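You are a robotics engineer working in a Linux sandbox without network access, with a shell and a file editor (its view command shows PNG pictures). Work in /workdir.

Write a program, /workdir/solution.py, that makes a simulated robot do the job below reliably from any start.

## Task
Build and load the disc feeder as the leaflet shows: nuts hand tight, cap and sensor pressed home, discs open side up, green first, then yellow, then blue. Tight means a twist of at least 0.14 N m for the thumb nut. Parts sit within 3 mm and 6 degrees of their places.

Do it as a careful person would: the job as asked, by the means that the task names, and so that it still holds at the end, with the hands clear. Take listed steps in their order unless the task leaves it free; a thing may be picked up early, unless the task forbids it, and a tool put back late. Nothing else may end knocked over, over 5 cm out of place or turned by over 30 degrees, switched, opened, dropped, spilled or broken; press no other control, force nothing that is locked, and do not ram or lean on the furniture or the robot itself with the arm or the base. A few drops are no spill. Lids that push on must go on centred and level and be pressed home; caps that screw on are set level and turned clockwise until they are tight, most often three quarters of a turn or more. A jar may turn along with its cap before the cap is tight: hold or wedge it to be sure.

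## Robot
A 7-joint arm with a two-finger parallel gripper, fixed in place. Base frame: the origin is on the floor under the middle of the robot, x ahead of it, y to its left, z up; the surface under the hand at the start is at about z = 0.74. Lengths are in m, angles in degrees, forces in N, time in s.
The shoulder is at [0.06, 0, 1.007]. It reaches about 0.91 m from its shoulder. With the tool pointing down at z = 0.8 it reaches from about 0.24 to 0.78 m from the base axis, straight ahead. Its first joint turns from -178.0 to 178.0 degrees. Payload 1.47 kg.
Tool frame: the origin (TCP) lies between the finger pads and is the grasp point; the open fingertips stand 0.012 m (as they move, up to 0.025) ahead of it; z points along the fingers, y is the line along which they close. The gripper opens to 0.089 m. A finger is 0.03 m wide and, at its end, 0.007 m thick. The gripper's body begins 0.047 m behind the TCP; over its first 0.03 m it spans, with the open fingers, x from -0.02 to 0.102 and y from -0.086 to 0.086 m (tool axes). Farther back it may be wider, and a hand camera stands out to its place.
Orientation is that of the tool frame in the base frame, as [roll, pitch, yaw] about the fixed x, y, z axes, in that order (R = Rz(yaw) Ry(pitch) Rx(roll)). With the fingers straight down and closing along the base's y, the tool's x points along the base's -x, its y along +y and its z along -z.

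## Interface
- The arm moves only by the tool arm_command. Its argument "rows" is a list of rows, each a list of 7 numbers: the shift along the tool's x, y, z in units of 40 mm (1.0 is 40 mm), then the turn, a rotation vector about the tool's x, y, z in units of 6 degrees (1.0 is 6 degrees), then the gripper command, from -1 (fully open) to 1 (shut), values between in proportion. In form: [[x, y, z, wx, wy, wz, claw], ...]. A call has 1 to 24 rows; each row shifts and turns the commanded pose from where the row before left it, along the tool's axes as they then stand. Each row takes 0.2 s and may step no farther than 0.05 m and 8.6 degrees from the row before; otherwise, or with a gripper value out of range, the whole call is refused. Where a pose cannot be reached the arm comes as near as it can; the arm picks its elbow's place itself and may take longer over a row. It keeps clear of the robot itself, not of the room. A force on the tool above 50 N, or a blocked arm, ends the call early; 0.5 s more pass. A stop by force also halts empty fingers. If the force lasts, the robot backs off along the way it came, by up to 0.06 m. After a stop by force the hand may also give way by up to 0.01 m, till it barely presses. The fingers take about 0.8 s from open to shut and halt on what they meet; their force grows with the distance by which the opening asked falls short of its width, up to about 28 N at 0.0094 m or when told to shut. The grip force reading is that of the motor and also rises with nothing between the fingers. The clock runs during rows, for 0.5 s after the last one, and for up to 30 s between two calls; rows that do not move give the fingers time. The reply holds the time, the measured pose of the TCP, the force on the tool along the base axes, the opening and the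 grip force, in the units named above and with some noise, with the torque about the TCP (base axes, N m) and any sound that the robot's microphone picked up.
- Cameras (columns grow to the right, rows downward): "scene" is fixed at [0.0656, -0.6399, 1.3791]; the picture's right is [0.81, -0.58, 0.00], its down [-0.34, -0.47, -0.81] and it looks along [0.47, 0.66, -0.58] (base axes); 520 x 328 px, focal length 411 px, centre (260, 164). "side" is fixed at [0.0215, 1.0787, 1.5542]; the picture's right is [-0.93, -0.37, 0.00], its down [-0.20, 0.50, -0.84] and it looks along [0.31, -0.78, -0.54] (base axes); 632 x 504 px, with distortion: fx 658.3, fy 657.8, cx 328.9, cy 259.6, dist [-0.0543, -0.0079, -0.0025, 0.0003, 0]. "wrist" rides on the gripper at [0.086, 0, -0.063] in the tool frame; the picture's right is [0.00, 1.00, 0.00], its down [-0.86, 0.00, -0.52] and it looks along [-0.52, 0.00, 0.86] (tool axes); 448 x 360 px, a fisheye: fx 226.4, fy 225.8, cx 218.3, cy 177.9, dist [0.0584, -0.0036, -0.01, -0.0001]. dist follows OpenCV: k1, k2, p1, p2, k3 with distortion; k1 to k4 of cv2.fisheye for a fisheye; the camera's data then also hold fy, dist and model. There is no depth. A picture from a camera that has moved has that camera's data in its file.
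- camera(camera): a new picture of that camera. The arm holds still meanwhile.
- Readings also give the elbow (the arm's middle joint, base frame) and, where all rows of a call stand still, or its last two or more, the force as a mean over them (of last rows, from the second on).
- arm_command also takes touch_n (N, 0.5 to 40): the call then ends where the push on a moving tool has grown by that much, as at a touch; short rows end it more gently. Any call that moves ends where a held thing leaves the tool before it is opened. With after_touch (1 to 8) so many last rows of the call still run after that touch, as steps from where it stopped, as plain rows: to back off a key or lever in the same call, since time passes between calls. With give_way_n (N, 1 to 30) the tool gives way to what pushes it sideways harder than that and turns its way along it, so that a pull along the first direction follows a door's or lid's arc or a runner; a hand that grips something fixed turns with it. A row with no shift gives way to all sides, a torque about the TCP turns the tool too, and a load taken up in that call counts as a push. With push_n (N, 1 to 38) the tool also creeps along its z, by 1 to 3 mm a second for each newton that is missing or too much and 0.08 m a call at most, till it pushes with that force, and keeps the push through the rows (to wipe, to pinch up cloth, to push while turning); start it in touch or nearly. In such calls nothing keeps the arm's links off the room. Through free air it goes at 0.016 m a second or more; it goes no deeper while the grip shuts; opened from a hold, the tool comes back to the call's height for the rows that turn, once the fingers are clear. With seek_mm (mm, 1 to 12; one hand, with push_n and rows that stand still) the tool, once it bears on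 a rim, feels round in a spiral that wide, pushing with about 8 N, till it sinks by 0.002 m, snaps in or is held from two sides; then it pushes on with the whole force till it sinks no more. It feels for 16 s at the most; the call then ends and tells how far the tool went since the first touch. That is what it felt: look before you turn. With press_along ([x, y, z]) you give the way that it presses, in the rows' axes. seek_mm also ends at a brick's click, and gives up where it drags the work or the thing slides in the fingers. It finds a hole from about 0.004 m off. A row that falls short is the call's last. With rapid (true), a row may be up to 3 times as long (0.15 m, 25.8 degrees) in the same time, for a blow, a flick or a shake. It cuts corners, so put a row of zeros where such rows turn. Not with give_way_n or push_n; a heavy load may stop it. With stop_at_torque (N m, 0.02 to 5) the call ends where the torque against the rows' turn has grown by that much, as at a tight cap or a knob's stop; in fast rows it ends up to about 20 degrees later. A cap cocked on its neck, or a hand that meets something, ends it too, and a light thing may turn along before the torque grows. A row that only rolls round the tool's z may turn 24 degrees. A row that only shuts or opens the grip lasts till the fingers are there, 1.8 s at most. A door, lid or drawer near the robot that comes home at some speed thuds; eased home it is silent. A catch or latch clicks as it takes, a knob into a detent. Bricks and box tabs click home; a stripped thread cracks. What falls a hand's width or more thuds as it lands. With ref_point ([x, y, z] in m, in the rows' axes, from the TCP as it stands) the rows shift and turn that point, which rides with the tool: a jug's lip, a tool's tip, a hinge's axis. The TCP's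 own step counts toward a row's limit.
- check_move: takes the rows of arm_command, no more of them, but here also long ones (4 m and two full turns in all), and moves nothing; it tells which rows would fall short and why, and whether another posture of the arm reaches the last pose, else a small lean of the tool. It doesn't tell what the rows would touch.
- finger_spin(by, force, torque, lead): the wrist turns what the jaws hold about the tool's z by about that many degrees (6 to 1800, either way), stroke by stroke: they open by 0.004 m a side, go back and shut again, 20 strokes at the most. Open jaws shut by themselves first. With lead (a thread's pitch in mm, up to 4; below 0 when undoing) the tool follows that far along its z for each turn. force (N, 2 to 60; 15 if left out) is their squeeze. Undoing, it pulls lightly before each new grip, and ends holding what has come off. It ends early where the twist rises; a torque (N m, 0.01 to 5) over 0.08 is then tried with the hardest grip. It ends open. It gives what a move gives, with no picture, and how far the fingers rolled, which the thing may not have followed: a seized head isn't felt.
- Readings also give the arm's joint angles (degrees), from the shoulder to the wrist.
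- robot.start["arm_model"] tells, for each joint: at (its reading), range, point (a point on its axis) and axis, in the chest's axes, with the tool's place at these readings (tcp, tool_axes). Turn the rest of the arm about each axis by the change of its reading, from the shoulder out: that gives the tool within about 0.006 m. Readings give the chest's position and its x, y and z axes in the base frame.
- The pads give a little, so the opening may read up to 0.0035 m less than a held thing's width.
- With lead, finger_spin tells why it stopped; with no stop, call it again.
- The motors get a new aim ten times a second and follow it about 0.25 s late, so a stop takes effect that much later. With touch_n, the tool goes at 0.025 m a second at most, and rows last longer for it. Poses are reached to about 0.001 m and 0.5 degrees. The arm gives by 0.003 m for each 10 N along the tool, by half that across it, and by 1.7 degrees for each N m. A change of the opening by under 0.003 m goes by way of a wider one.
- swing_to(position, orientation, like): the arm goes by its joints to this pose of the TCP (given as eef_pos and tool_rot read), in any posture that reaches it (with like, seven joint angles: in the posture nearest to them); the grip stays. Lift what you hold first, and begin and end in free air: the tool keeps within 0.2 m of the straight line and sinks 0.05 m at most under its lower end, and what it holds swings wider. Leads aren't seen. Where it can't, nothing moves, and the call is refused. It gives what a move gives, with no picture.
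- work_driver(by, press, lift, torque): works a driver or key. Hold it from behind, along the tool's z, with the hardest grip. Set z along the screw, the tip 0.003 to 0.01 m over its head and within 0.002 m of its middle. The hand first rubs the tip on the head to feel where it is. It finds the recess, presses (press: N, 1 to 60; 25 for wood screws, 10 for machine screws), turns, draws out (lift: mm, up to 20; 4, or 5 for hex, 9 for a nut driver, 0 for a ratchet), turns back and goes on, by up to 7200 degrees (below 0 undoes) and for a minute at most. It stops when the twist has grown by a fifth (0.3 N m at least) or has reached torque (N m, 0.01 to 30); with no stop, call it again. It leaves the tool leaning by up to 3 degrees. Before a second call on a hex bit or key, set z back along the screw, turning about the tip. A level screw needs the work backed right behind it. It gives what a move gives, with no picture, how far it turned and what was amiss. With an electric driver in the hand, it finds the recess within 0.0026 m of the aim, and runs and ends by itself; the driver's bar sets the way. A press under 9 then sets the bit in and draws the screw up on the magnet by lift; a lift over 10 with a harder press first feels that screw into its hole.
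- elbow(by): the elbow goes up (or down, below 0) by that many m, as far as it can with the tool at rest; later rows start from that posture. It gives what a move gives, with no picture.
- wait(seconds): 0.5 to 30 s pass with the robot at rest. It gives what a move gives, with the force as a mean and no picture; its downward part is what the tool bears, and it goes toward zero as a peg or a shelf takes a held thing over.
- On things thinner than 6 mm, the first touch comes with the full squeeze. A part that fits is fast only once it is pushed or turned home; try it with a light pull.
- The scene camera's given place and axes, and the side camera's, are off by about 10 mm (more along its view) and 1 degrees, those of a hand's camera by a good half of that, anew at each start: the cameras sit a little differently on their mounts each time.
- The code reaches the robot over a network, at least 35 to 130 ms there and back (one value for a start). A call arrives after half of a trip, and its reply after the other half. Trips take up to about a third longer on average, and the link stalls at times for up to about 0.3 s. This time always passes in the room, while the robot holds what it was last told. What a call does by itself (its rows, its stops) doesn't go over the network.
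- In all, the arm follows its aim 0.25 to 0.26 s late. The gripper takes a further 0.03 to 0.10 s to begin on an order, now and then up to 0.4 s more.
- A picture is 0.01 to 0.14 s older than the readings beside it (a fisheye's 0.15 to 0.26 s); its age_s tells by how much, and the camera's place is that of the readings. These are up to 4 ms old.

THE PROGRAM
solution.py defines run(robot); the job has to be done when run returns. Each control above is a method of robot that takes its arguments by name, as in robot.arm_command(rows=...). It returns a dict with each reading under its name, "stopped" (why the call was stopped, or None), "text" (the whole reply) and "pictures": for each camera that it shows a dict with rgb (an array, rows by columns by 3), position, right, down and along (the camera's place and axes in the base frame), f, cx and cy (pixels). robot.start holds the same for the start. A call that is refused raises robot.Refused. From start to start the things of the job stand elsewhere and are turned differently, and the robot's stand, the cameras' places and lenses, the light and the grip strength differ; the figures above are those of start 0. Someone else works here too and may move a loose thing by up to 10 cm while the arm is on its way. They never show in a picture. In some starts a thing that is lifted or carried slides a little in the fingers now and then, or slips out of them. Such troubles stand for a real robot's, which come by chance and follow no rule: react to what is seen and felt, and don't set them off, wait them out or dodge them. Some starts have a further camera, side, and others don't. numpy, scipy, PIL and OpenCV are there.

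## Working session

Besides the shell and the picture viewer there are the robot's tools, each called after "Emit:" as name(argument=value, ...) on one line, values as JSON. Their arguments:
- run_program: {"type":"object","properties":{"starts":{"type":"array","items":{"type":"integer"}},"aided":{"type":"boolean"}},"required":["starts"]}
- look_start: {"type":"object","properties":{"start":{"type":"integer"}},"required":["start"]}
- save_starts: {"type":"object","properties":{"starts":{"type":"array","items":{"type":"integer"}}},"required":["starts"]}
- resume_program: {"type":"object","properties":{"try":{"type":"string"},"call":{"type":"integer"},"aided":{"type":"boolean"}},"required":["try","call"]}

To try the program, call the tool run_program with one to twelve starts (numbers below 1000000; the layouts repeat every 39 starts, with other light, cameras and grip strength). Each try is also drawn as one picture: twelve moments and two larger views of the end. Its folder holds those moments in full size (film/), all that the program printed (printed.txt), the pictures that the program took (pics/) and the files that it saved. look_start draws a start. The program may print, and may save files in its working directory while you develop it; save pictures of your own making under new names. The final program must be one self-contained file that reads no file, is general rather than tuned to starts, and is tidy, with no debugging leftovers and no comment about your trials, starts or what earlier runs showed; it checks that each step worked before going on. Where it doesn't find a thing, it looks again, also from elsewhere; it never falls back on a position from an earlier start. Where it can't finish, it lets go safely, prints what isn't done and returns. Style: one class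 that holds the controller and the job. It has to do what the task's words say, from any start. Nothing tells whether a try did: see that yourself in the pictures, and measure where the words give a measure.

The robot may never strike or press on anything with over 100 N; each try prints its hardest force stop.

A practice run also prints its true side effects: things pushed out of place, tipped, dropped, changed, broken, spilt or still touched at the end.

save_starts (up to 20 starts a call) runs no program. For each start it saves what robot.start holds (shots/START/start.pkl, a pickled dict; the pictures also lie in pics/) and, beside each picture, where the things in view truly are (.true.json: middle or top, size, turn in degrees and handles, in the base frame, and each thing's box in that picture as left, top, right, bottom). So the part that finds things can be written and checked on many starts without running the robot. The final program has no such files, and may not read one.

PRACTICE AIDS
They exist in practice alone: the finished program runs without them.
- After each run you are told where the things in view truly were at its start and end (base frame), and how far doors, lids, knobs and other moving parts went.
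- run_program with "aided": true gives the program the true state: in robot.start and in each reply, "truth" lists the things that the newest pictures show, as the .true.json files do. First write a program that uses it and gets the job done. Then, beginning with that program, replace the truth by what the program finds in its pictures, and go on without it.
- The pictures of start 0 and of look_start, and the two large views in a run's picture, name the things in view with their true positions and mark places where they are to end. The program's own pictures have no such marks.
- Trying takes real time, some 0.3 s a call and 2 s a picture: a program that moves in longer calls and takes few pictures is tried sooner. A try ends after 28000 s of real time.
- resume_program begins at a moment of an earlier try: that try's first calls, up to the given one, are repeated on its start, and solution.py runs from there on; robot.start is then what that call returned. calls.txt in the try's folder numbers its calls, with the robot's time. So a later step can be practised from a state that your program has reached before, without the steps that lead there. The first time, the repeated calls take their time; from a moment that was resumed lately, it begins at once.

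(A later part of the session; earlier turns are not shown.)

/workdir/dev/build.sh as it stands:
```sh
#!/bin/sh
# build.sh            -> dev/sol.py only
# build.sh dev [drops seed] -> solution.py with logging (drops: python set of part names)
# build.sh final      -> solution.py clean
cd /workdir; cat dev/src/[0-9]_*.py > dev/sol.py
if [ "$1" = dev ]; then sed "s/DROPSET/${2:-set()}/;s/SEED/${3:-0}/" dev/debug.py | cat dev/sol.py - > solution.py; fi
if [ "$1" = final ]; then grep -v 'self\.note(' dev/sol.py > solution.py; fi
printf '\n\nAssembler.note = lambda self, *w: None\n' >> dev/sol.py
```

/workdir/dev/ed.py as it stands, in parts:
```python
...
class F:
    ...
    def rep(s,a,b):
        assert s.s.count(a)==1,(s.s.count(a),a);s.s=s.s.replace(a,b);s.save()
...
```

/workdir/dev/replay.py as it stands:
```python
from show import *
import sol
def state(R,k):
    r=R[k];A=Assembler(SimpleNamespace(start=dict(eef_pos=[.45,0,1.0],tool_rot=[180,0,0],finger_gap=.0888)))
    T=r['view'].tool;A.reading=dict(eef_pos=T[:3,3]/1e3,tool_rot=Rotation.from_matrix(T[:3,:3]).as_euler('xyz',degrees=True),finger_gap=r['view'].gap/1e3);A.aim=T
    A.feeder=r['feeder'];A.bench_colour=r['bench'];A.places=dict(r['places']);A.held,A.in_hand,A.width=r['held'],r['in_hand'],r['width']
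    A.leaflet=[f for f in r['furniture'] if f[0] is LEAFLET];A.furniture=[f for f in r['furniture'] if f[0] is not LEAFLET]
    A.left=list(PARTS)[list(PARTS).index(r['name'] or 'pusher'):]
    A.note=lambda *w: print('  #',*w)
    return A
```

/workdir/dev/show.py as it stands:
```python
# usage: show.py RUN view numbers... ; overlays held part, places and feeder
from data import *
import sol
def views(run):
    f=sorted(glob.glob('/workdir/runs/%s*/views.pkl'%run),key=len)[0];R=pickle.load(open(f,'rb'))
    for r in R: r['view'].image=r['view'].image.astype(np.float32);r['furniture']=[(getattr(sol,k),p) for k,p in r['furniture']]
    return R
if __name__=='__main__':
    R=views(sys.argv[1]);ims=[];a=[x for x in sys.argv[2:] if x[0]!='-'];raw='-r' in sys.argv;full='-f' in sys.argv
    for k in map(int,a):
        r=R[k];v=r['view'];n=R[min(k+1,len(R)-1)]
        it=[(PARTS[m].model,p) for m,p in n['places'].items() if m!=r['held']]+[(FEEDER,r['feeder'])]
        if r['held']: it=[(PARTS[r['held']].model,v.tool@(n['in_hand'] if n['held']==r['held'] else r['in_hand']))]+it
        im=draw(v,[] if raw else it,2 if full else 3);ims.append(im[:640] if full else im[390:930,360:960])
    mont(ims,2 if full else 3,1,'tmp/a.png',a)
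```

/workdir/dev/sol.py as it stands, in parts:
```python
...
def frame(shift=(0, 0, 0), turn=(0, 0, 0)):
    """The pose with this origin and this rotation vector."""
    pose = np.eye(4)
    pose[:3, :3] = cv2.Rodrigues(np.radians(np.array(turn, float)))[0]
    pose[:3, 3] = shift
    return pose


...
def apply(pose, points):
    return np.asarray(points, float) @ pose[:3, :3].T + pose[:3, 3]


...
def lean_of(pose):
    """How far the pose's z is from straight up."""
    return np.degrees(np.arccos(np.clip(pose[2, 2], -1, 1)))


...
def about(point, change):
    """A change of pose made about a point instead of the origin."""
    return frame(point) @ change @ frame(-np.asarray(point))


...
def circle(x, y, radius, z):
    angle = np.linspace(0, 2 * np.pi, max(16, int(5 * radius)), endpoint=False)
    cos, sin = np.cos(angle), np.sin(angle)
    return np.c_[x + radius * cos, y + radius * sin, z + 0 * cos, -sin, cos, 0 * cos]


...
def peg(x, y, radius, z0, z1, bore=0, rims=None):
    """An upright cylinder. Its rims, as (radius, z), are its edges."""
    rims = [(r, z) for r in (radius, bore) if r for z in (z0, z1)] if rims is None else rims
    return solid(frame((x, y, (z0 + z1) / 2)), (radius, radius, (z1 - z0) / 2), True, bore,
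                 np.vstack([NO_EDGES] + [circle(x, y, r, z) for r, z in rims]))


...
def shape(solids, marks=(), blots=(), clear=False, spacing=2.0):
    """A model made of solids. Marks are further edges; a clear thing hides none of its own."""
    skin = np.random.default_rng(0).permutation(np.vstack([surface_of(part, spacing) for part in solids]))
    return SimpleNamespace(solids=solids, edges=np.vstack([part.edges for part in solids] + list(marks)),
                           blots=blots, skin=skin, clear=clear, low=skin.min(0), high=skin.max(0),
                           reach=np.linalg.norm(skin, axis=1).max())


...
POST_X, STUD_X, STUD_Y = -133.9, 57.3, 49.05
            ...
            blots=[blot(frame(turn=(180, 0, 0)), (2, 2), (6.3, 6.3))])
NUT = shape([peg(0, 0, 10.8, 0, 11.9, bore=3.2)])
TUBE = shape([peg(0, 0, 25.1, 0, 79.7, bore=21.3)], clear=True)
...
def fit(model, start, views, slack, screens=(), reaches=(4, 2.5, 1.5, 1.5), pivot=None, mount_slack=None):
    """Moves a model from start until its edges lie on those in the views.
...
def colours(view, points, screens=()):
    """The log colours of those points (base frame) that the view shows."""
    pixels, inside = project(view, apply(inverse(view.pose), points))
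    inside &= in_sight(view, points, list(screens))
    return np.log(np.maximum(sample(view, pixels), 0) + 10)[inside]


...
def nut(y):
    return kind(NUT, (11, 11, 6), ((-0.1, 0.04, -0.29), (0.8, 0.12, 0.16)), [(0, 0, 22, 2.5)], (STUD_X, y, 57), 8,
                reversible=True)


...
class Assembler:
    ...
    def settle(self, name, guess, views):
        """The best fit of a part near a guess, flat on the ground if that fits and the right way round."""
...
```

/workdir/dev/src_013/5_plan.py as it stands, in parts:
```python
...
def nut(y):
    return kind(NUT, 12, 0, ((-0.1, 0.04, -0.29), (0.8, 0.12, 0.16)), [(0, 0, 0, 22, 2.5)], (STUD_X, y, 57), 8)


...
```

```bash
cd /workdir; cat dev/src/1_geometry* dev/src/4_search*; ls runs | tr '\n' ' '
```

```text
"""Builds and loads the disc feeder.

The hand camera finds the feeder and the parts by laying edge models on its pictures. Each part is
gripped upright, measured in the fingers, fed onto its seat by feel and checked in a picture. A part
that is out of reach or has fallen over is first stood upright on a tray.

Lengths are in mm and angles in degrees. A pose is a 4 x 4 matrix. Every thing has its origin at the
middle of its foot. The feeder's x runs along the channel, from the post toward the sensor.
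"""
from functools import lru_cache
from itertools import product
from types import SimpleNamespace

import cv2
import numpy as np
from scipy import fft
from scipy.optimize import least_squares
from scipy.spatial import cKDTree
from scipy.spatial.transform import Rotation


# ---------------------------------------------------------------------------------------------- poses

def frame(shift=(0, 0, 0), turn=(0, 0, 0)):
    """The pose with this origin and this rotation vector."""
    pose = np.eye(4)
    pose[:3, :3] = cv2.Rodrigues(np.radians(np.array(turn, float)))[0]
    pose[:3, 3] = shift
    return pose


def level(x, y, z, yaw=0.0):
    return frame((x, y, z), (0, 0, yaw))


def inverse(pose):
    return np.linalg.inv(pose)


def apply(pose, points):
    return np.asarray(points, float) @ pose[:3, :3].T + pose[:3, 3]


def turn_of(pose):
    return Rotation.from_matrix(pose[:3, :3]).as_rotvec(degrees=True)


def yaw_of(pose):
    return np.degrees(np.arctan2(pose[1, 0] - pose[0, 1], pose[0, 0] + pose[1, 1]))


def lean_of(pose):
    """How far the pose's z is from straight up."""
    return np.degrees(np.arccos(np.clip(pose[2, 2], -1, 1)))


def righting(direction):
    """The least turn that makes a unit vector point straight up."""
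    axis = np.array([direction[1], -direction[0] + 1e-12, 0])
    return frame(turn=axis / np.linalg.norm(axis) * np.degrees(np.arccos(np.clip(direction[2], -1, 1))))


def about(point, change):
    """A change of pose made about a point instead of the origin."""
    return frame(point) @ change @ frame(-np.asarray(point))


def wrap(angle):
    return (angle + 180) % 360 - 180


def distance(a, b):
    """The level distance between two poses."""
    return np.hypot(*(a[:2, 3] - b[:2, 3]))


def raised(pose, height):
    return frame((0, 0, height)) @ pose


def spread_over(points, count):
    """So many of the points, taken evenly through the list."""
    return points[np.linspace(0, len(points) - 1, count).astype(int)]


def lay_flat(view, plane, grid, screens):
    """The picture as it lies on a level plane: log colours, edge directions and a weight for each cell."""
    camera = inverse(plane) @ view.pose
    points = np.dstack([grid, np.zeros(grid.shape[:2], np.float32)]) - camera[:3, 3].astype(np.float32)
    pixels, inside = project(view, points @ camera[:3, :3].astype(np.float32))
    coarse = apply(plane, (points[::4, ::4] + camera[:3, 3]).reshape(-1, 3))
    free = in_sight(view, coarse, screens).reshape(points[::4, ::4].shape[:2]).astype(np.uint8)
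    inside &= cv2.resize(cv2.erode(free, None), inside.shape[::-1], interpolation=cv2.INTER_NEAREST) > 0
    colour = np.log(cv2.remap(view.image, pixels.astype(np.float32), None, cv2.INTER_LINEAR) + 10)
    slope = (cv2.Sobel(colour, -1, 1, 0) + 1j * cv2.Sobel(colour, -1, 0, 1)) / 8
    return colour, slope, inside * (1e2 * camera[2, 3] / (points ** 2).sum(2)) ** 3


def search(model, height, views, window, size, yaws=(0,), paint=None, screens=(), cell=2.0, count=1):
    """Finds a model that stands on the window's plane, within size of its origin, by its top face.

    The views are laid flat at the height of that face, where they agree on it, and compared with its
    outline and with the paint (a function that rates log colours). Returns the best (score, pose).
    """
    rim = int((np.abs(np.r_[model.low[:2], model.high[:2]]).max() * 1.2 + 12) / cell)
    xs, ys = (cell * np.arange(-int(s / cell) - rim, int(s / cell) + rim + 1, dtype=np.float32) for s in size)
    grid = np.dstack(np.meshgrid(xs, ys))
    faint = 0.012 if model.clear else 0.03
    edge_map, paint_map, total = 0, 0, np.full(grid.shape[:2], 1e-6)
    for view in views:
        colour, slope, weight = lay_flat(view, window @ frame((0, 0, height)), grid, list(screens))
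        edge_map = edge_map + weight * (slope * slope).sum(2) / ((np.abs(slope) ** 2).sum(2) + faint ** 2)
        paint_map = paint_map + weight * (paint(colour) if paint else 0)
        total += weight
    padded = [fft.next_fast_len(n) for n in total.shape]
    edge_map, paint_map = (fft.fft2((m / total).astype(np.complex64), padded) for m in (edge_map, paint_map))

    edges = outline_from(model, np.array([0, 0, 1e4]))
    edges = edges[(np.abs(edges[:, 5]) < 0.1) & (np.abs(edges[:, 2] - height + 2) < 10.5) & (edges[:, 2] > 1)]
    edges = edges[~hides(model, edges[:, :3], np.array([0, 0, 1e4]))]
    spots = np.mgrid[-rim:rim + 0.1:0.5, -rim:rim + 0.1:0.5].reshape(2, -1).T * cell
    depth = gap_to(model, np.c_[spots, np.full(len(spots), 1.2)])
    face, border = spots[depth < -0.6], spots[(depth > 2) & (depth < 7)]

    def correlate(spectrum, points, values, turn):
        place = (points[:, 0] + 1j * points[:, 1]) * turn / cell
        template = np.zeros(padded, np.complex64)
        np.add.at(template, (np.round(place.imag).astype(int), np.round(place.real).astype(int)), values)
        return fft.ifft2(spectrum * np.conj(fft.fft2(template))).real[rim:len(ys) - rim, rim:len(xs) - rim]

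    best, best_yaw = -1.0, 0.0
    for yaw in yaws:
        turn = np.exp(1j * np.radians(yaw))
        score = correlate(edge_map, edges, -((edges[:, 3] + 1j * edges[:, 4]) * turn) ** 2 / len(edges), turn)
        if paint:
            values = np.r_[np.full(len(face), 1 / len(face)), np.full(len(border), -0.7 / len(border))]
            score = np.sqrt(np.maximum(score, 0) * np.maximum(correlate(paint_map, np.r_[face, border], values, turn), 0))
        best, best_yaw = np.maximum(best, score), np.where(score > best, yaw, best_yaw)
    found, grid = [], grid[rim:-rim, rim:-rim]
    for _ in range(count):
        peak = np.unravel_index(best.argmax(), best.shape)
        found.append((float(best[peak]), window @ level(*grid[peak], 0, best_yaw[peak])))
        best[np.linalg.norm(grid - grid[peak], axis=2) < model.high[:2].min() * 1.5] = -1
    return found


def calibrate(views, guess):
    """Finds the feeder in the hand camera's views and corrects that camera's place on the hand.

    Returns the feeder's pose, or None if it isn't near the guess.
    """
    marks = np.array([[x, y, 20] for x in (-140, 140) for y in (-60, 60)])
    sightings = []
    for view in views:
        score, pose = search(FEEDER, 17, [view], guess, (60, 60), np.arange(-10, 11, 2), cell=2.5)[0]
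        if score > 0.35:
            found = fit(FEEDER, pose, [view], (5, 5, 8, 1, 1, 2), reaches=(6, 4, 3, 2, 1.5))
            if found.support > 0.45:
                sightings.append((view, apply(inverse(view.pose) @ found.pose, marks)))
    if len(sightings) < 3:
        return None

    def misses(change):
        feeder, mount = guess @ level(*change[:4]), frame(change[4:7], change[7:])
        return np.concatenate([change[4:] / MOUNT_SLACK] + [
            (project(view, apply(inverse(view.pose @ mount) @ feeder, marks))[0] - project(view, seen)[0]).ravel()
            for view, seen in sightings])

    change = least_squares(misses, np.zeros(10), loss='soft_l1').x
    for view in views:
        view.pose = view.pose @ frame(change[4:7], change[7:])
    found = fit(FEEDER, guess @ level(*change[:4]), views, (5, 5, 5, 0.05, 0.05, 1), reaches=(3, 2, 1.5, 1.5),
                mount_slack=MOUNT_SLACK)
    return found.pose if found.support > 0.4 else None


DIRECTIONS = np.array([d / np.linalg.norm(d) for d in np.array(list(product((-1, -0.41, 0, 0.41, 1), repeat=3)))
                       if np.abs(d).max() == 1])
TILE, BORDER = 56, 150


def responses(view, model, paint):
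    """Maps of a picture: for each of eight directions where such an edge is near, then the paint."""
    colour = np.log(view.image + 10)
    slope = (cv2.Sobel(colour, -1, 1, 0) + 1j * cv2.Sobel(colour, -1, 0, 1)) / 8
    edge = (slope * slope).sum(2) / ((np.abs(slope) ** 2).sum(2) + (0.015 if model.clear else 0.04) ** 2)
    painted = paint(colour) if paint else np.ones(edge.shape, np.float32)
    maps = np.array([np.maximum(-(edge * np.exp(-1j * np.pi * k / 4)).real, 0) ** 2 for k in range(8)], np.float32)
    maps = np.array([cv2.GaussianBlur(cv2.dilate(layer, None), (0, 0), 1.3) for layer in maps])
    maps = (maps - 0.5 * maps.mean(0)) * np.sqrt(cv2.dilate(painted, None, iterations=3))
    return np.pad(np.r_[maps, painted[None]], ((0, 0), (BORDER, BORDER), (BORDER, BORDER))).astype(np.float32)


def aspects(model, middle):
    """Some edge points and some surface points of the model as it is seen from each direction."""
    edges, faces = [], []
    for eye in middle + 260 * DIRECTIONS:
        outline, skin = outline_from(model, eye), model.skin[:300]
        crosswise = np.abs(outline[:, 3:] @ (eye - middle)) < 245
        edges.append(spread_over(outline[crosswise & ~hides(model, outline[:, :3], eye)], 60))
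        faces.append(spread_over(skin[~hides(model, skin, eye)], 24))
    edges = np.array(edges)
    return np.concatenate([edges[..., :3], faces], axis=1) - middle, edges[..., 3:]


def rummager(model, middle, views, paint, ground, screens):
    """A function that searches a tile of the bench for a model that may lie any way up.

    It takes the tile's centre and the directions in the model that may point up. It sets the model
    down on the ground in each such attitude, all over the tile, and returns the best (score, pose).
    """
    maps = [responses(view, model, paint) for view in views]
    points, tangents = aspects(model, middle)
    probes = np.r_[spread_over(model.edges[:, :3], 50), model.skin[:30]] - middle
    probes *= 1 - 2 / np.linalg.norm(probes, axis=1, keepdims=True)
    steps = np.arange(2 - TILE / 2, TILE / 2, 4)
    headings = np.array([level(0, 0, 0, yaw)[:3, :3] for yaw in range(0, 360, 12)])

    def rate(view, layers, turns, middles):
        to_camera, (_, rows, columns) = inverse(view.pose), layers.shape
        typical = np.median(middles, axis=1)
        aspect = np.argmax(np.einsum('oji,oj->oi', turns, view.pose[:3, 3] - typical) @ DIRECTIONS.T, axis=1)
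        cloud = apply(to_camera, typical[:, None] + points[aspect] @ turns.transpose(0, 2, 1))
        pixels = project(view, cloud)[0]
        along = tangents[aspect] @ (to_camera[:3, :3] @ turns).transpose(0, 2, 1)
        along = project(view, cloud[:, :60] + along)[0] - pixels[:, :60]
        layer = np.full(pixels.shape[:2], 8)
        layer[:, :60] = np.round(np.arctan2(along[..., 1], along[..., 0]) * 8 / np.pi) % 8
        pixels = np.round(pixels - project(view, apply(to_camera, typical))[0][:, None])
        offsets = (pixels @ (1, columns) + layer * rows * columns).astype(np.int32)
        origins = (np.round(project(view, apply(to_camera, middles))[0] + BORDER) @ (1, columns)).astype(np.int32)
        values = layers.take(origins[:, :, None] + offsets[:, None], mode='clip')
        return values[..., :60].mean(2) * (0.15 + values[..., 60:].mean(2))

    def rummage(centre, ups, count):
        spots = np.array([(centre[0] + x, centre[1] + y, 0) for x in steps for y in steps])
        marks = spread_over(spots, 12)
        marks[:, 2] = ground(marks) + middle[2]
        shares = [(project(view, apply(inverse(view.pose), marks))[1] & in_sight(view, marks, screens)).mean()
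                  / np.linalg.norm(view.pose[:3, 3] - marks[0]) ** 2 for view in views]
        chosen, found = [k for k in np.argsort(shares)[-4:] if shares[k] > 0.3 * max(shares)], []
        for up in ups if chosen else ():
            turns = headings @ righting(up)[:3, :3]
            feet = probes @ turns.transpose(0, 2, 1)
            middles = np.tile(spots, (len(turns), 1, 1))
            middles[..., 2] = (ground(spots[:, None, :2] + feet[:, None, :, :2]) - feet[:, None, :, 2]).max(2) + 1.5
            score = np.average([rate(views[k], maps[k], turns, middles) for k in chosen], 0,
                               [shares[k] for k in chosen])
            peaks = score.max(1)
            for k in np.flatnonzero((peaks >= np.roll(peaks, 1)) & (peaks > np.roll(peaks, -1) - 1e-9)):
                pose = frame(middles[k, score[k].argmax()])
                pose[:3, :3] = turns[k]
                found.append((float(peaks[k]), pose @ frame(-middle)))
        return sorted(found, key=lambda sighting: -sighting[0])[:count]

    return rummage

003_start0 004_start0 005_start0 006_start0 007_start0 008_start0 008_start2 009_start1 009_start10 009_start12 009_start14 009_start17 009_start18 009_start27 009_start31 009_start34 009_start37 009_start7 009_start9 010_start1 010_start10 011_start0 012_start0 013_start1 013_start3 013_start4 013_start5 013_start6 013_start8 014_start8 015_start0 016_start3 016_start6 017_start0 018_start3 018_start6 019_start3 019_start6 020_start1 020_start12 020_start27 020_start34 020_start37 020_start9 021_start1 021_start12 021_start27 021_start37 022_start27 023_start1 023_start27 023_start34 023_start37 023_start6 023_start9 024_start27 024_start34 024_start37 025_start27 025_start34 026_start10 026_start12 026_start14 026_start17 026_start2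 026_start7 027_start42 027_start43 027_start44 027_start46 027_start47 027_start50 027_start52 027_start54 027_start57 027_start60 027_start70 027_start76 028_start4 029_start39 029_start45 029_start48 029_start55 029_start58 029_start59 029_start61 029_start62 029_start63 029_start64 029_start65 029_start82 030_start64 031_start57 032_start57 033_start45 034_start103 034_start106 034_start107 034_start108 034_start110 034_start111 034_start112 034_start113 034_start114 034_start116 034_start123 034_start135 
```

```bash
cd /workdir; cat > dev/t_nut.py <<'EOF'
from replay import *
import sol
# mean radial brightness profile on the top face of a flat nut in the close views
def prof(v,pose,z,scr):
    out=[]
    for r in np.arange(1.5,7.1,0.5):
        pts=apply(pose,circle(0,0,r,z)[:,:3]); c=colours(v,pts,scr)
        out.append(np.median(c.mean(1)) if len(c)>8 else np.nan)
    return np.array(out)
def ringfit(v,pose,z,scr):
    res=[]
    for r in (3.2,4.2):
        M=shape([peg(0,0,10.8,0,11.9,bore=r,rims=[(r,z)])])
        f=fit(M,pose,[v],(0.3,0.3,0.01,0.01,0.01,0.01),scr,reaches=(1.5,1.5))
        res.append(f.support)
    return np.array(res)
np.set_printoptions(precision=2,suppress=True,linewidth=200)
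for run in sys.argv[1:]:
    R=views(run)
    for k,r in enumerate(R[:-1]):
        if r['name'] and 'nut' in r['name'] and r['who']=='inspect':
            n=R[k+1]
            if r['name'] not in n['places']: continue
            p=n['places'][r['name']]
            if lean_of(p)>10: continue
            v=r['view'];d=np.linalg.norm(v.pose[:3,3]-p[:3,3])
            pr=prof(v,p,11.9,[])
            print(run,k,r['name'][:3],'d %.0f'%d,ringfit(v,p,11.9,[]),pr-pr[-1])
EOF
OMP_NUM_THREADS=1 python3 dev/t_nut.py 034_start110 034_start106 034_start107 034_start108 034_start111 034_start112 034_start113 034_start114
```

```text
034_start110 59 fir d 180 [0.62 0.19] [-1.15 -1.11 -0.87 -0.51 -0.22 -0.03  0.04  0.02  0.02  0.01  0.    0.  ]
034_start110 60 fir d 142 [0.67 0.21] [-1.78 -1.84 -1.56 -0.74 -0.18  0.    0.07  0.06  0.02  0.01  0.01  0.  ]
034_start110 70 fir d 191 [0.27 0.73] [-1.15 -1.22 -1.28 -1.22 -0.93 -0.46 -0.13  0.01  0.01  0.    0.    0.  ]
034_start110 71 fir d 152 [0.44 0.49] [-0.52 -0.57 -0.55 -0.49 -0.41 -0.26 -0.09 -0.04 -0.03  0.    0.01  0.  ]
034_start110 77 fir d 185 [0.41 0.6 ] [-1.06 -1.06 -0.95 -0.85 -0.58 -0.29 -0.07  0.01  0.02  0.01  0.    0.  ]
034_start110 78 fir d 148 [0.35 0.54] [-1.63 -1.67 -1.74 -1.58 -1.15 -0.52 -0.11  0.03  0.05  0.02  0.01  0.  ]
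034_start110 86 fir d 180 [0.55 0.59] [-0.1  -0.46 -1.03 -1.28 -0.89 -0.46 -0.18 -0.01  0.03  0.02 -0.    0.  ]
034_start110 87 fir d 142 [0.2  0.75] [-1.4  -1.34 -1.3  -1.21 -0.94 -0.51 -0.11  0.01  0.03  0.02  0.    0.  ]
034_start110 95 fir d 180 [0.41 0.7 ] [-0.98 -1.13 -1.18 -0.97 -0.69 -0.35 -0.12  0.    0.03  0.02  0.01  0.  ]
034_start110 96 fir d 142 [0.3  0.69] [-1.82 -1.72 -1.66 -1.58 -1.18 -0.63 -0.15 -0.03  0.02  0.01 -0.    0.  ]
034_start110 104 fir d 180 [0.48 0.69] [-1.14 -1.21 -1.13 -0.99 -0.66 -0.32 -0.16 -0.02  0.03  0.02  0.01  0.  ]
034_start110 105 fir d 142 [0.23 0.72] [-1.51 -1.47 -1.46 -1.39 -1.02 -0.54 -0.18 -0.03  0.02  0.02  0.01  0.  ]
034_start110 113 fir d 180 [0.39 0.72] [-0.58 -0.84 -1.12 -1.05 -0.7  -0.37 -0.1   0.01  0.04  0.03  0.01  0.  ]
034_start110 114 fir d 142 [0.25 0.69] [-1.6  -1.56 -1.52 -1.4  -1.19 -0.53 -0.13  0.    0.04  0.02  0.01  0.  ]
034_start110 122 fir d 180 [0.39 0.67] [-1.04 -1.13 -1.07 -0.89 -0.63 -0.31 -0.09  0.    0.03  0.02  0.01  0.  ]
034_start110 123 fir d 141 [0.26 0.72] [-1.55 -1.53 -1.51 -1.49 -1.15 -0.55 -0.13 -0.02  0.01  0.    0.    0.  ]
034_start110 131 fir d 180 [0.52 0.62] [-0.64 -0.99 -1.2  -1.13 -0.67 -0.32 -0.1  -0.01  0.01  0.02  0.01  0.  ]
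034_start110 132 fir d 142 [0.29 0.67] [-1.6  -1.78 -1.72 -1.52 -1.   -0.48 -0.11  0.01  0.05  0.02  0.01  0.  ]
034_start110 140 fir d 180 [0.39 0.64] [-0.89 -1.02 -1.01 -0.86 -0.6  -0.3  -0.1  -0.02  0.02  0.01  0.01  0.  ]
034_start110 141 fir d 142 [0.23 0.77] [-1.47 -1.4  -1.39 -1.37 -1.04 -0.54 -0.11 -0.01  0.04  0.03  0.01  0.  ]
034_start110 149 fir d 180 [0.46 0.59] [-0.73 -0.99 -1.15 -1.01 -0.67 -0.32 -0.09  0.    0.04  0.03  0.01  0.  ]
034_start110 150 fir d 141 [0.23 0.65] [-1.76 -1.74 -1.76 -1.67 -1.18 -0.44 -0.11  0.03  0.05  0.03  0.01  0.  ]
034_start110 158 fir d 180 [0.47 0.65] [-0.79 -1.05 -1.11 -1.07 -0.77 -0.41 -0.12  0.01  0.04  0.03  0.01  0.  ]
034_start110 159 fir d 142 [0.22 0.72] [-1.3  -1.24 -1.2  -1.13 -0.94 -0.52 -0.12 -0.04  0.02 -0.   -0.    0.  ]
034_start110 165 fir d 180 [0.48 0.6 ] [-0.88 -1.19 -1.19 -1.01 -0.67 -0.38 -0.12 -0.01  0.01  0.01  0.01  0.  ]
034_start110 166 fir d 141 [0.31 0.65] [-1.95 -1.96 -1.97 -1.85 -1.34 -0.56 -0.12 -0.02  0.02  0.02  0.    0.  ]
034_start110 174 fir d 180 [0.36 0.71] [-0.36 -0.76 -1.1  -1.15 -0.76 -0.37 -0.12 -0.02  0.01  0.01  0.01  0.  ]
034_start110 175 fir d 142 [0.29 0.66] [-1.21 -1.19 -1.11 -1.02 -0.78 -0.4  -0.1  -0.01  0.02 -0.   -0.    0.  ]
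034_start110 183 fir d 180 [0.35 0.65] [-1.08 -1.14 -1.11 -0.94 -0.63 -0.27 -0.11 -0.04  0.01  0.01  0.01  0.  ]
034_start110 184 fir d 141 [0.25 0.67] [-1.53 -1.45 -1.36 -1.32 -1.03 -0.48 -0.17 -0.06 -0.02 -0.   -0.01  0.  ]
034_start106 44 fir d 171 [0.69 0.16] [-2.23 -1.91 -1.21 -0.64 -0.23 -0.02  0.04  0.02  0.01  0.   -0.    0.  ]
034_start106 45 fir d 134 [0.6  0.11] [-2.22 -2.14 -1.43 -0.73 -0.23 -0.05  0.    0.01  0.01  0.    0.    0.  ]
034_start106 50 sec d 171 [0.69 0.2 ] [-1.41 -1.32 -1.04 -0.64 -0.27 -0.06  0.01  0.01  0.   -0.01 -0.01  0.  ]
034_start106 51 sec d 133 [0.63 0.16] [-1.66 -1.67 -1.42 -0.77 -0.22 -0.03 -0.    0.02  0.01 -0.    0.    0.  ]
034_start107 44 fir d 164 [0.61 0.11] [-1.64 -1.38 -0.91 -0.48 -0.18 -0.04  0.01  0.03  0.01  0.01 -0.    0.  ]
034_start107 45 fir d 125 [0.7  0.16] [-1.08 -1.05 -0.85 -0.46 -0.14  0.    0.04  0.03  0.02  0.01  0.    0.  ]
034_start107 50 sec d 166 [0.72 0.12] [-1.23 -1.14 -0.83 -0.49 -0.24 -0.08 -0.01  0.02  0.02  0.01  0.    0.  ]
034_start107 51 sec d 128 [0.61 0.17] [-1.75 -1.65 -1.09 -0.54 -0.18 -0.03  0.02  0.02 -0.01 -0.    0.    0.  ]
034_start108 44 fir d 174 [0.44 0.08] [-1.13 -0.88 -0.6  -0.33 -0.14 -0.05  0.    0.02  0.01  0.01  0.    0.  ]
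034_start108 45 fir d 136 [0.5  0.17] [-1.69 -1.33 -0.85 -0.41 -0.18 -0.06  0.    0.04  0.02  0.    0.    0.  ]
034_start108 50 sec d 173 [0.64 0.06] [-0.7  -0.61 -0.45 -0.29 -0.14 -0.05 -0.01  0.    0.02  0.01  0.    0.  ]
034_start108 56 sec d 172 [0.57 0.04] [-0.71 -0.61 -0.46 -0.29 -0.14 -0.05 -0.01  0.01  0.01  0.01  0.01  0.  ]
034_start108 57 sec d 136 [0.54 0.09] [-1.03 -0.91 -0.68 -0.42 -0.22 -0.1  -0.02 -0.01  0.    0.    0.    0.  ]
034_start111 54 fir d 181 [0.54 0.18] [-1.13 -1.01 -0.74 -0.45 -0.23 -0.08 -0.02 -0.01 -0.   -0.    0.    0.  ]
034_start111 55 fir d 142 [0.58 0.2 ] [-1.35 -1.24 -0.91 -0.51 -0.22 -0.09 -0.01  0.01  0.01 -0.01 -0.01  0.  ]
034_start111 60 sec d 181 [0.57 0.15] [-1.25 -1.08 -0.79 -0.47 -0.21 -0.05  0.    0.03  0.01  0.    0.    0.  ]
034_start111 61 sec d 142 [0.56 0.14] [-1.78 -1.59 -1.08 -0.57 -0.25 -0.08  0.01  0.03  0.03  0.02  0.02  0.  ]
034_start112 60 fir d 176 [0.52 0.15] [-1.51 -1.32 -0.9  -0.46 -0.19 -0.03  0.03  0.03  0.03  0.02  0.01  0.  ]
034_start112 61 fir d 139 [0.7 0.2] [-1.13 -1.03 -0.79 -0.46 -0.21 -0.08 -0.01  0.01  0.02  0.01  0.01  0.  ]
034_start112 66 sec d 175 [0.59 0.18] [-1.2  -1.06 -0.78 -0.44 -0.19 -0.05  0.    0.    0.    0.01  0.01  0.  ]
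034_start112 67 sec d 138 [0.64 0.19] [-1.84 -1.7  -1.14 -0.54 -0.17 -0.02  0.05  0.05  0.04  0.03  0.01  0.  ]
034_start113 44 fir d 186 [0.47 0.22] [-1.71 -1.35 -0.9  -0.5  -0.22 -0.05  0.02  0.03  0.01  0.01  0.    0.  ]
034_start113 45 fir d 145 [0.74 0.18] [-1.12 -1.1  -0.83 -0.47 -0.17 -0.03  0.01  0.03  0.01  0.    0.01  0.  ]
034_start113 50 sec d 184 [0.58 0.19] [-1.36 -1.2  -0.86 -0.51 -0.22 -0.06 -0.    0.01  0.   -0.   -0.    0.  ]
034_start113 51 sec d 145 [0.6  0.14] [-1.97 -1.74 -1.13 -0.59 -0.26 -0.09  0.    0.01  0.01  0.    0.    0.  ]
034_start114 52 fir d 179 [0.45 0.14] [-1.07 -0.88 -0.63 -0.38 -0.21 -0.09 -0.02  0.01  0.   -0.   -0.01  0.  ]
034_start114 53 fir d 141 [0.53 0.15] [-1.66 -1.29 -0.81 -0.45 -0.21 -0.07 -0.    0.01  0.01  0.01  0.    0.  ]
034_start114 58 sec d 179 [0.47 0.11] [-1.06 -0.89 -0.65 -0.4  -0.23 -0.1  -0.04 -0.02  0.    0.   -0.    0.  ]
034_start114 59 sec d 141 [0.53 0.12] [-1.34 -1.16 -0.82 -0.46 -0.23 -0.1  -0.02 -0.   -0.01 -0.   -0.    0.  ]
```

```bash
cd /workdir; cp -r dev/src dev/src_034; cat dev/ed.py; cat > /tmp/e.py <<'EOF'
from ed import *
f=F(2)
f.rep("NUT = shape([peg(0, 0, 10.8, 0, 11.9, bore=3.2)])","NUT = shape([peg(0, 0, 10.8, 0, 11.9, bore=3.2, rims=[(4.2, 0), (10.8, 0), (10.8, 11.9), (3.2, 11.9)])])")
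f=F(5)
f.rep("""(STUD_X, y, 57), 8,
                reversible=True)""","""(STUD_X, y, 57), 8)""")
EOF
cd dev; PYTHONPATH=$PYTHONPATH:. python3 /tmp/e.py; cd ..; dev/build.sh; grep -n "NUT" dev/sol.py | head -20
```

```text
# tiny editing helper
class F:
    def __init__(s,n):
        import glob;s.p=glob.glob('/workdir/dev/src/%s_*.py'%n)[0] if isinstance(n,int) else n;s.s=open(s.p).read()
    def rep(s,a,b):
        assert s.s.count(a)==1,(s.s.count(a),a);s.s=s.s.replace(a,b);s.save()
    def cut(s,a,b,new):
        assert s.s.count(a)==1,(s.s.count(a),a);i=s.s.index(a);j=s.s.index(b,i+1);s.s=s.s[:i]+new+s.s[j:];s.save()
    def save(s): open(s.p,'w').write(s.s)
274:NUT = shape([peg(0, 0, 10.8, 0, 11.9, bore=3.2, rims=[(4.2, 0), (10.8, 0), (10.8, 11.9), (3.2, 11.9)])])
720:    return kind(NUT, (11, 11, 6), ((-0.1, 0.04, -0.29), (0.8, 0.12, 0.16)), [(0, 0, 22, 2.5)], (STUD_X, y, 57), 8)
1505:            self.fast = part.model is not NUT
1583:        proud = 7.1 if part.model is NUT else 3.5 if part.snaps else 1.5
1658:        self.views, self.misses, self.fast = [], [], not (part.snaps or part.model is NUT)
1677:                lost, self.fast = True, not (part.snaps or part.model is NUT)
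```

```bash
cd /workdir; cat > dev/t_nut2.py <<'EOF'
from replay import *
import sol
np.set_printoptions(precision=2,suppress=True,linewidth=200)
flip=about((0,0,6),frame(turn=(180,0,0)))
def mer(A,name,pose,V):
    out=[]
    A.note=lambda *w: out.append(w)
    f=A.settle(name,pose,V); w=out[-1]
    return '%.1f/%.1f->%3.0f'%(w[3],w[6],lean_of(f.pose))
for run in sys.argv[1:]:
    R=views(run);V=[];cnt=0
    for k,r in enumerate(R[:-1]):
        if not(r['name'] and 'nut' in r['name']): continue
        n=R[k+1]
        if r['who']=='inspect' or 'search_near' in r['chain']: V.append(r['view'])
        else: V=[];continue
        if r['name'] not in n['places'] or (r['who']!='inspect' and 'search_near' in n['chain']): continue
        p=n['places'][r['name']];A=state(R,k);cnt+=1
        if cnt>14: break
        print(run,k,r['name'][:3],r['who'],len(V),'lean %.0f'%lean_of(p),'as is',mer(A,r['name'],p,V),'flipped',mer(A,r['name'],p@flip,V),flush=True)
EOF
(OMP_NUM_THREADS=1 timeout 500 python3 dev/t_nut2.py 034_start110 034_start108 034_start114 > /tmp/n1.txt &
OMP_NUM_THREADS=1 timeout 500 python3 dev/t_nut2.py 034_start106 034_start111 034_start113 034_start123 034_start135 034_start116 034_start103 > /tmp/n2.txt; wait); cat /tmp/n1.txt /tmp/n2.txt; grep -l "fallen.*nut" runs/*/log.txt
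```

```text
034_start110 59 fir inspect 1 lean 0 as is 58.0/45.0->  0 flipped 45.0/58.1->  0
034_start110 60 fir inspect 2 lean 0 as is 64.4/46.9->  0 flipped 46.9/64.3->  0
034_start110 69 fir look_from 8 lean 0 as is 7.8/7.1->  0 flipped 7.1/7.8->  0
034_start110 70 fir inspect 9 lean 0 as is 10.9/11.6->180 flipped 11.6/10.9->180
034_start110 71 fir inspect 10 lean 0 as is 15.3/16.5->180 flipped 16.5/15.2->180
034_start110 76 fir look_from 4 lean 0 as is 30.4/30.3->  0 flipped 30.3/30.4->180
034_start110 77 fir inspect 5 lean 0 as is 33.5/35.3->180 flipped 35.3/33.6->180
034_start110 78 fir inspect 6 lean 0 as is 34.7/38.6->180 flipped 38.7/34.7->180
034_start110 85 fir look_from 4 lean 3 as is 26.7/28.0->  4 flipped 28.3/27.0->177
034_start110 86 fir inspect 5 lean 2 as is 29.2/31.8->179 flipped 31.8/29.2->179
034_start110 87 fir inspect 6 lean 1 as is 29.5/36.1->179 flipped 36.2/29.4->179
034_start110 94 fir look_from 4 lean 2 as is 30.1/31.1->  2 flipped 31.1/30.1->178
034_start110 95 fir inspect 5 lean 2 as is 31.7/34.8->178 flipped 34.8/31.7->178
034_start110 96 fir inspect 6 lean 1 as is 30.4/36.8->179 flipped 36.8/30.5->179
034_start108 44 fir inspect 1 lean 0 as is 48.6/37.9->  0 flipped 38.0/48.7->  0
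034_start108 45 fir inspect 2 lean 0 as is 55.2/42.4->  0 flipped 42.0/55.2->  0
034_start108 50 sec inspect 1 lean 0 as is 39.9/20.9->  0 flipped 21.4/39.9->  0
034_start108 55 sec look_from 6 lean 0 as is 27.8/19.2->  0 flipped 19.0/27.8->  0
034_start108 56 sec inspect 7 lean 0 as is 29.5/19.8->  0 flipped 19.7/29.6->  0
034_start108 57 sec inspect 8 lean 0 as is 32.0/21.0->  0 flipped 21.0/32.0->  0
034_start114 52 fir inspect 1 lean 0 as is 49.2/39.3->  0 flipped 39.3/49.2->  0
034_start114 53 fir inspect 2 lean 0 as is 58.9/45.2->  0 flipped 45.2/59.1->  0
034_start114 58 sec inspect 1 lean 0 as is 45.5/34.2->  0 flipped 34.2/45.3->  0
034_start114 59 sec inspect 2 lean 0 as is 49.1/34.3->  0 flipped 34.5/49.2->  0
034_start106 44 fir inspect 1 lean 0 as is 67.3/49.5->  0 flipped 49.6/67.3->  0
034_start106 45 fir inspect 2 lean 0 as is 66.2/45.5->  0 flipped 45.4/66.1->  0
034_start106 50 sec inspect 1 lean 0 as is 67.6/52.2->  0 flipped 52.3/67.6->  0
034_start106 51 sec inspect 2 lean 0 as is 65.1/46.8->  0 flipped 46.9/65.3->  0
034_start111 54 fir inspect 1 lean 0 as is 46.1/35.4->  0 flipped 35.3/46.1->  0
034_start111 55 fir inspect 2 lean 0 as is 49.7/36.8->  0 flipped 36.7/50.0->  0
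034_start111 60 sec inspect 1 lean 0 as is 49.0/37.5->  0 flipped 37.4/49.1->  0
034_start111 61 sec inspect 2 lean 0 as is 57.1/42.0->  0 flipped 41.8/56.8->  0
034_start113 44 fir inspect 1 lean 0 as is 62.1/53.2->  0 flipped 53.2/62.0->  0
034_start113 45 fir inspect 2 lean 0 as is 56.2/41.6->  0 flipped 41.7/56.3->  0
034_start113 50 sec inspect 1 lean 0 as is 56.7/46.6->  0 flipped 46.5/56.6->  0
034_start113 51 sec inspect 2 lean 0 as is 63.1/48.2->  0 flipped 48.4/62.9->  0
034_start123 44 fir inspect 1 lean 0 as is 52.6/39.9->  0 flipped 39.8/52.4->  0
034_start123 45 fir inspect 2 lean 0 as is 55.0/40.8->  0 flipped 40.6/55.0->  0
034_start123 50 sec inspect 1 lean 0 as is 58.4/45.5->  0 flipped 45.5/58.3->  0
034_start123 51 sec inspect 2 lean 0 as is 66.7/48.0->  0 flipped 47.9/66.8->  0
034_start135 44 fir inspect 1 lean 0 as is 43.4/29.5->  0 flipped 29.5/43.4->  0
034_start135 45 fir inspect 2 lean 0 as is 43.9/25.8->  0 flipped 25.9/43.9->  0
034_start135 50 sec inspect 1 lean 0 as is 62.1/49.4->  0 flipped 49.4/61.9->  0
034_start135 51 sec inspect 2 lean 0 as is 62.9/46.2->  0 flipped 46.2/62.9->  0
034_start116 44 fir inspect 1 lean 0 as is 43.0/31.9->  0 flipped 32.0/43.1->  0
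034_start116 49 fir look_from 6 lean 0 as is 15.0/11.4->  0 flipped 11.4/15.0->  0
034_start116 50 fir inspect 7 lean 0 as is 18.1/14.0->  0 flipped 14.0/18.1->  0
034_start116 51 fir inspect 8 lean 0 as is 22.4/16.0->  0 flipped 16.0/22.4->  0
034_start116 56 sec inspect 1 lean 0 as is 54.6/42.4->  0 flipped 42.4/54.8->  0
034_start116 57 sec inspect 2 lean 0 as is 62.4/46.1->  0 flipped 46.1/62.5->  0
034_start103 48 fir inspect 1 lean 0 as is 57.8/41.3->  0 flipped 41.3/57.7->  0
034_start103 49 fir inspect 2 lean 0 as is 57.7/39.4->  0 flipped 39.4/57.7->  0
034_start103 54 sec inspect 1 lean 0 as is 54.6/39.4->  0 flipped 39.2/54.3->  0
034_start103 55 sec inspect 2 lean 0 as is 57.6/38.9->  0 flipped 39.1/57.4->  0
runs/016_start6/log.txt
runs/020_start12/log.txt
runs/020_start9/log.txt
runs/026_start10/log.txt
runs/026_start12/log.txt
runs/026_start7/log.txt
runs/027_start44/log.txt
runs/027_start60/log.txt
runs/027_start76/log.txt
runs/029_start45/log.txt
runs/029_start65/log.txt
runs/033_start45/log.txt
runs/034_start108/log.txt
runs/034_start110/log.txt
runs/034_start116/log.txt
```

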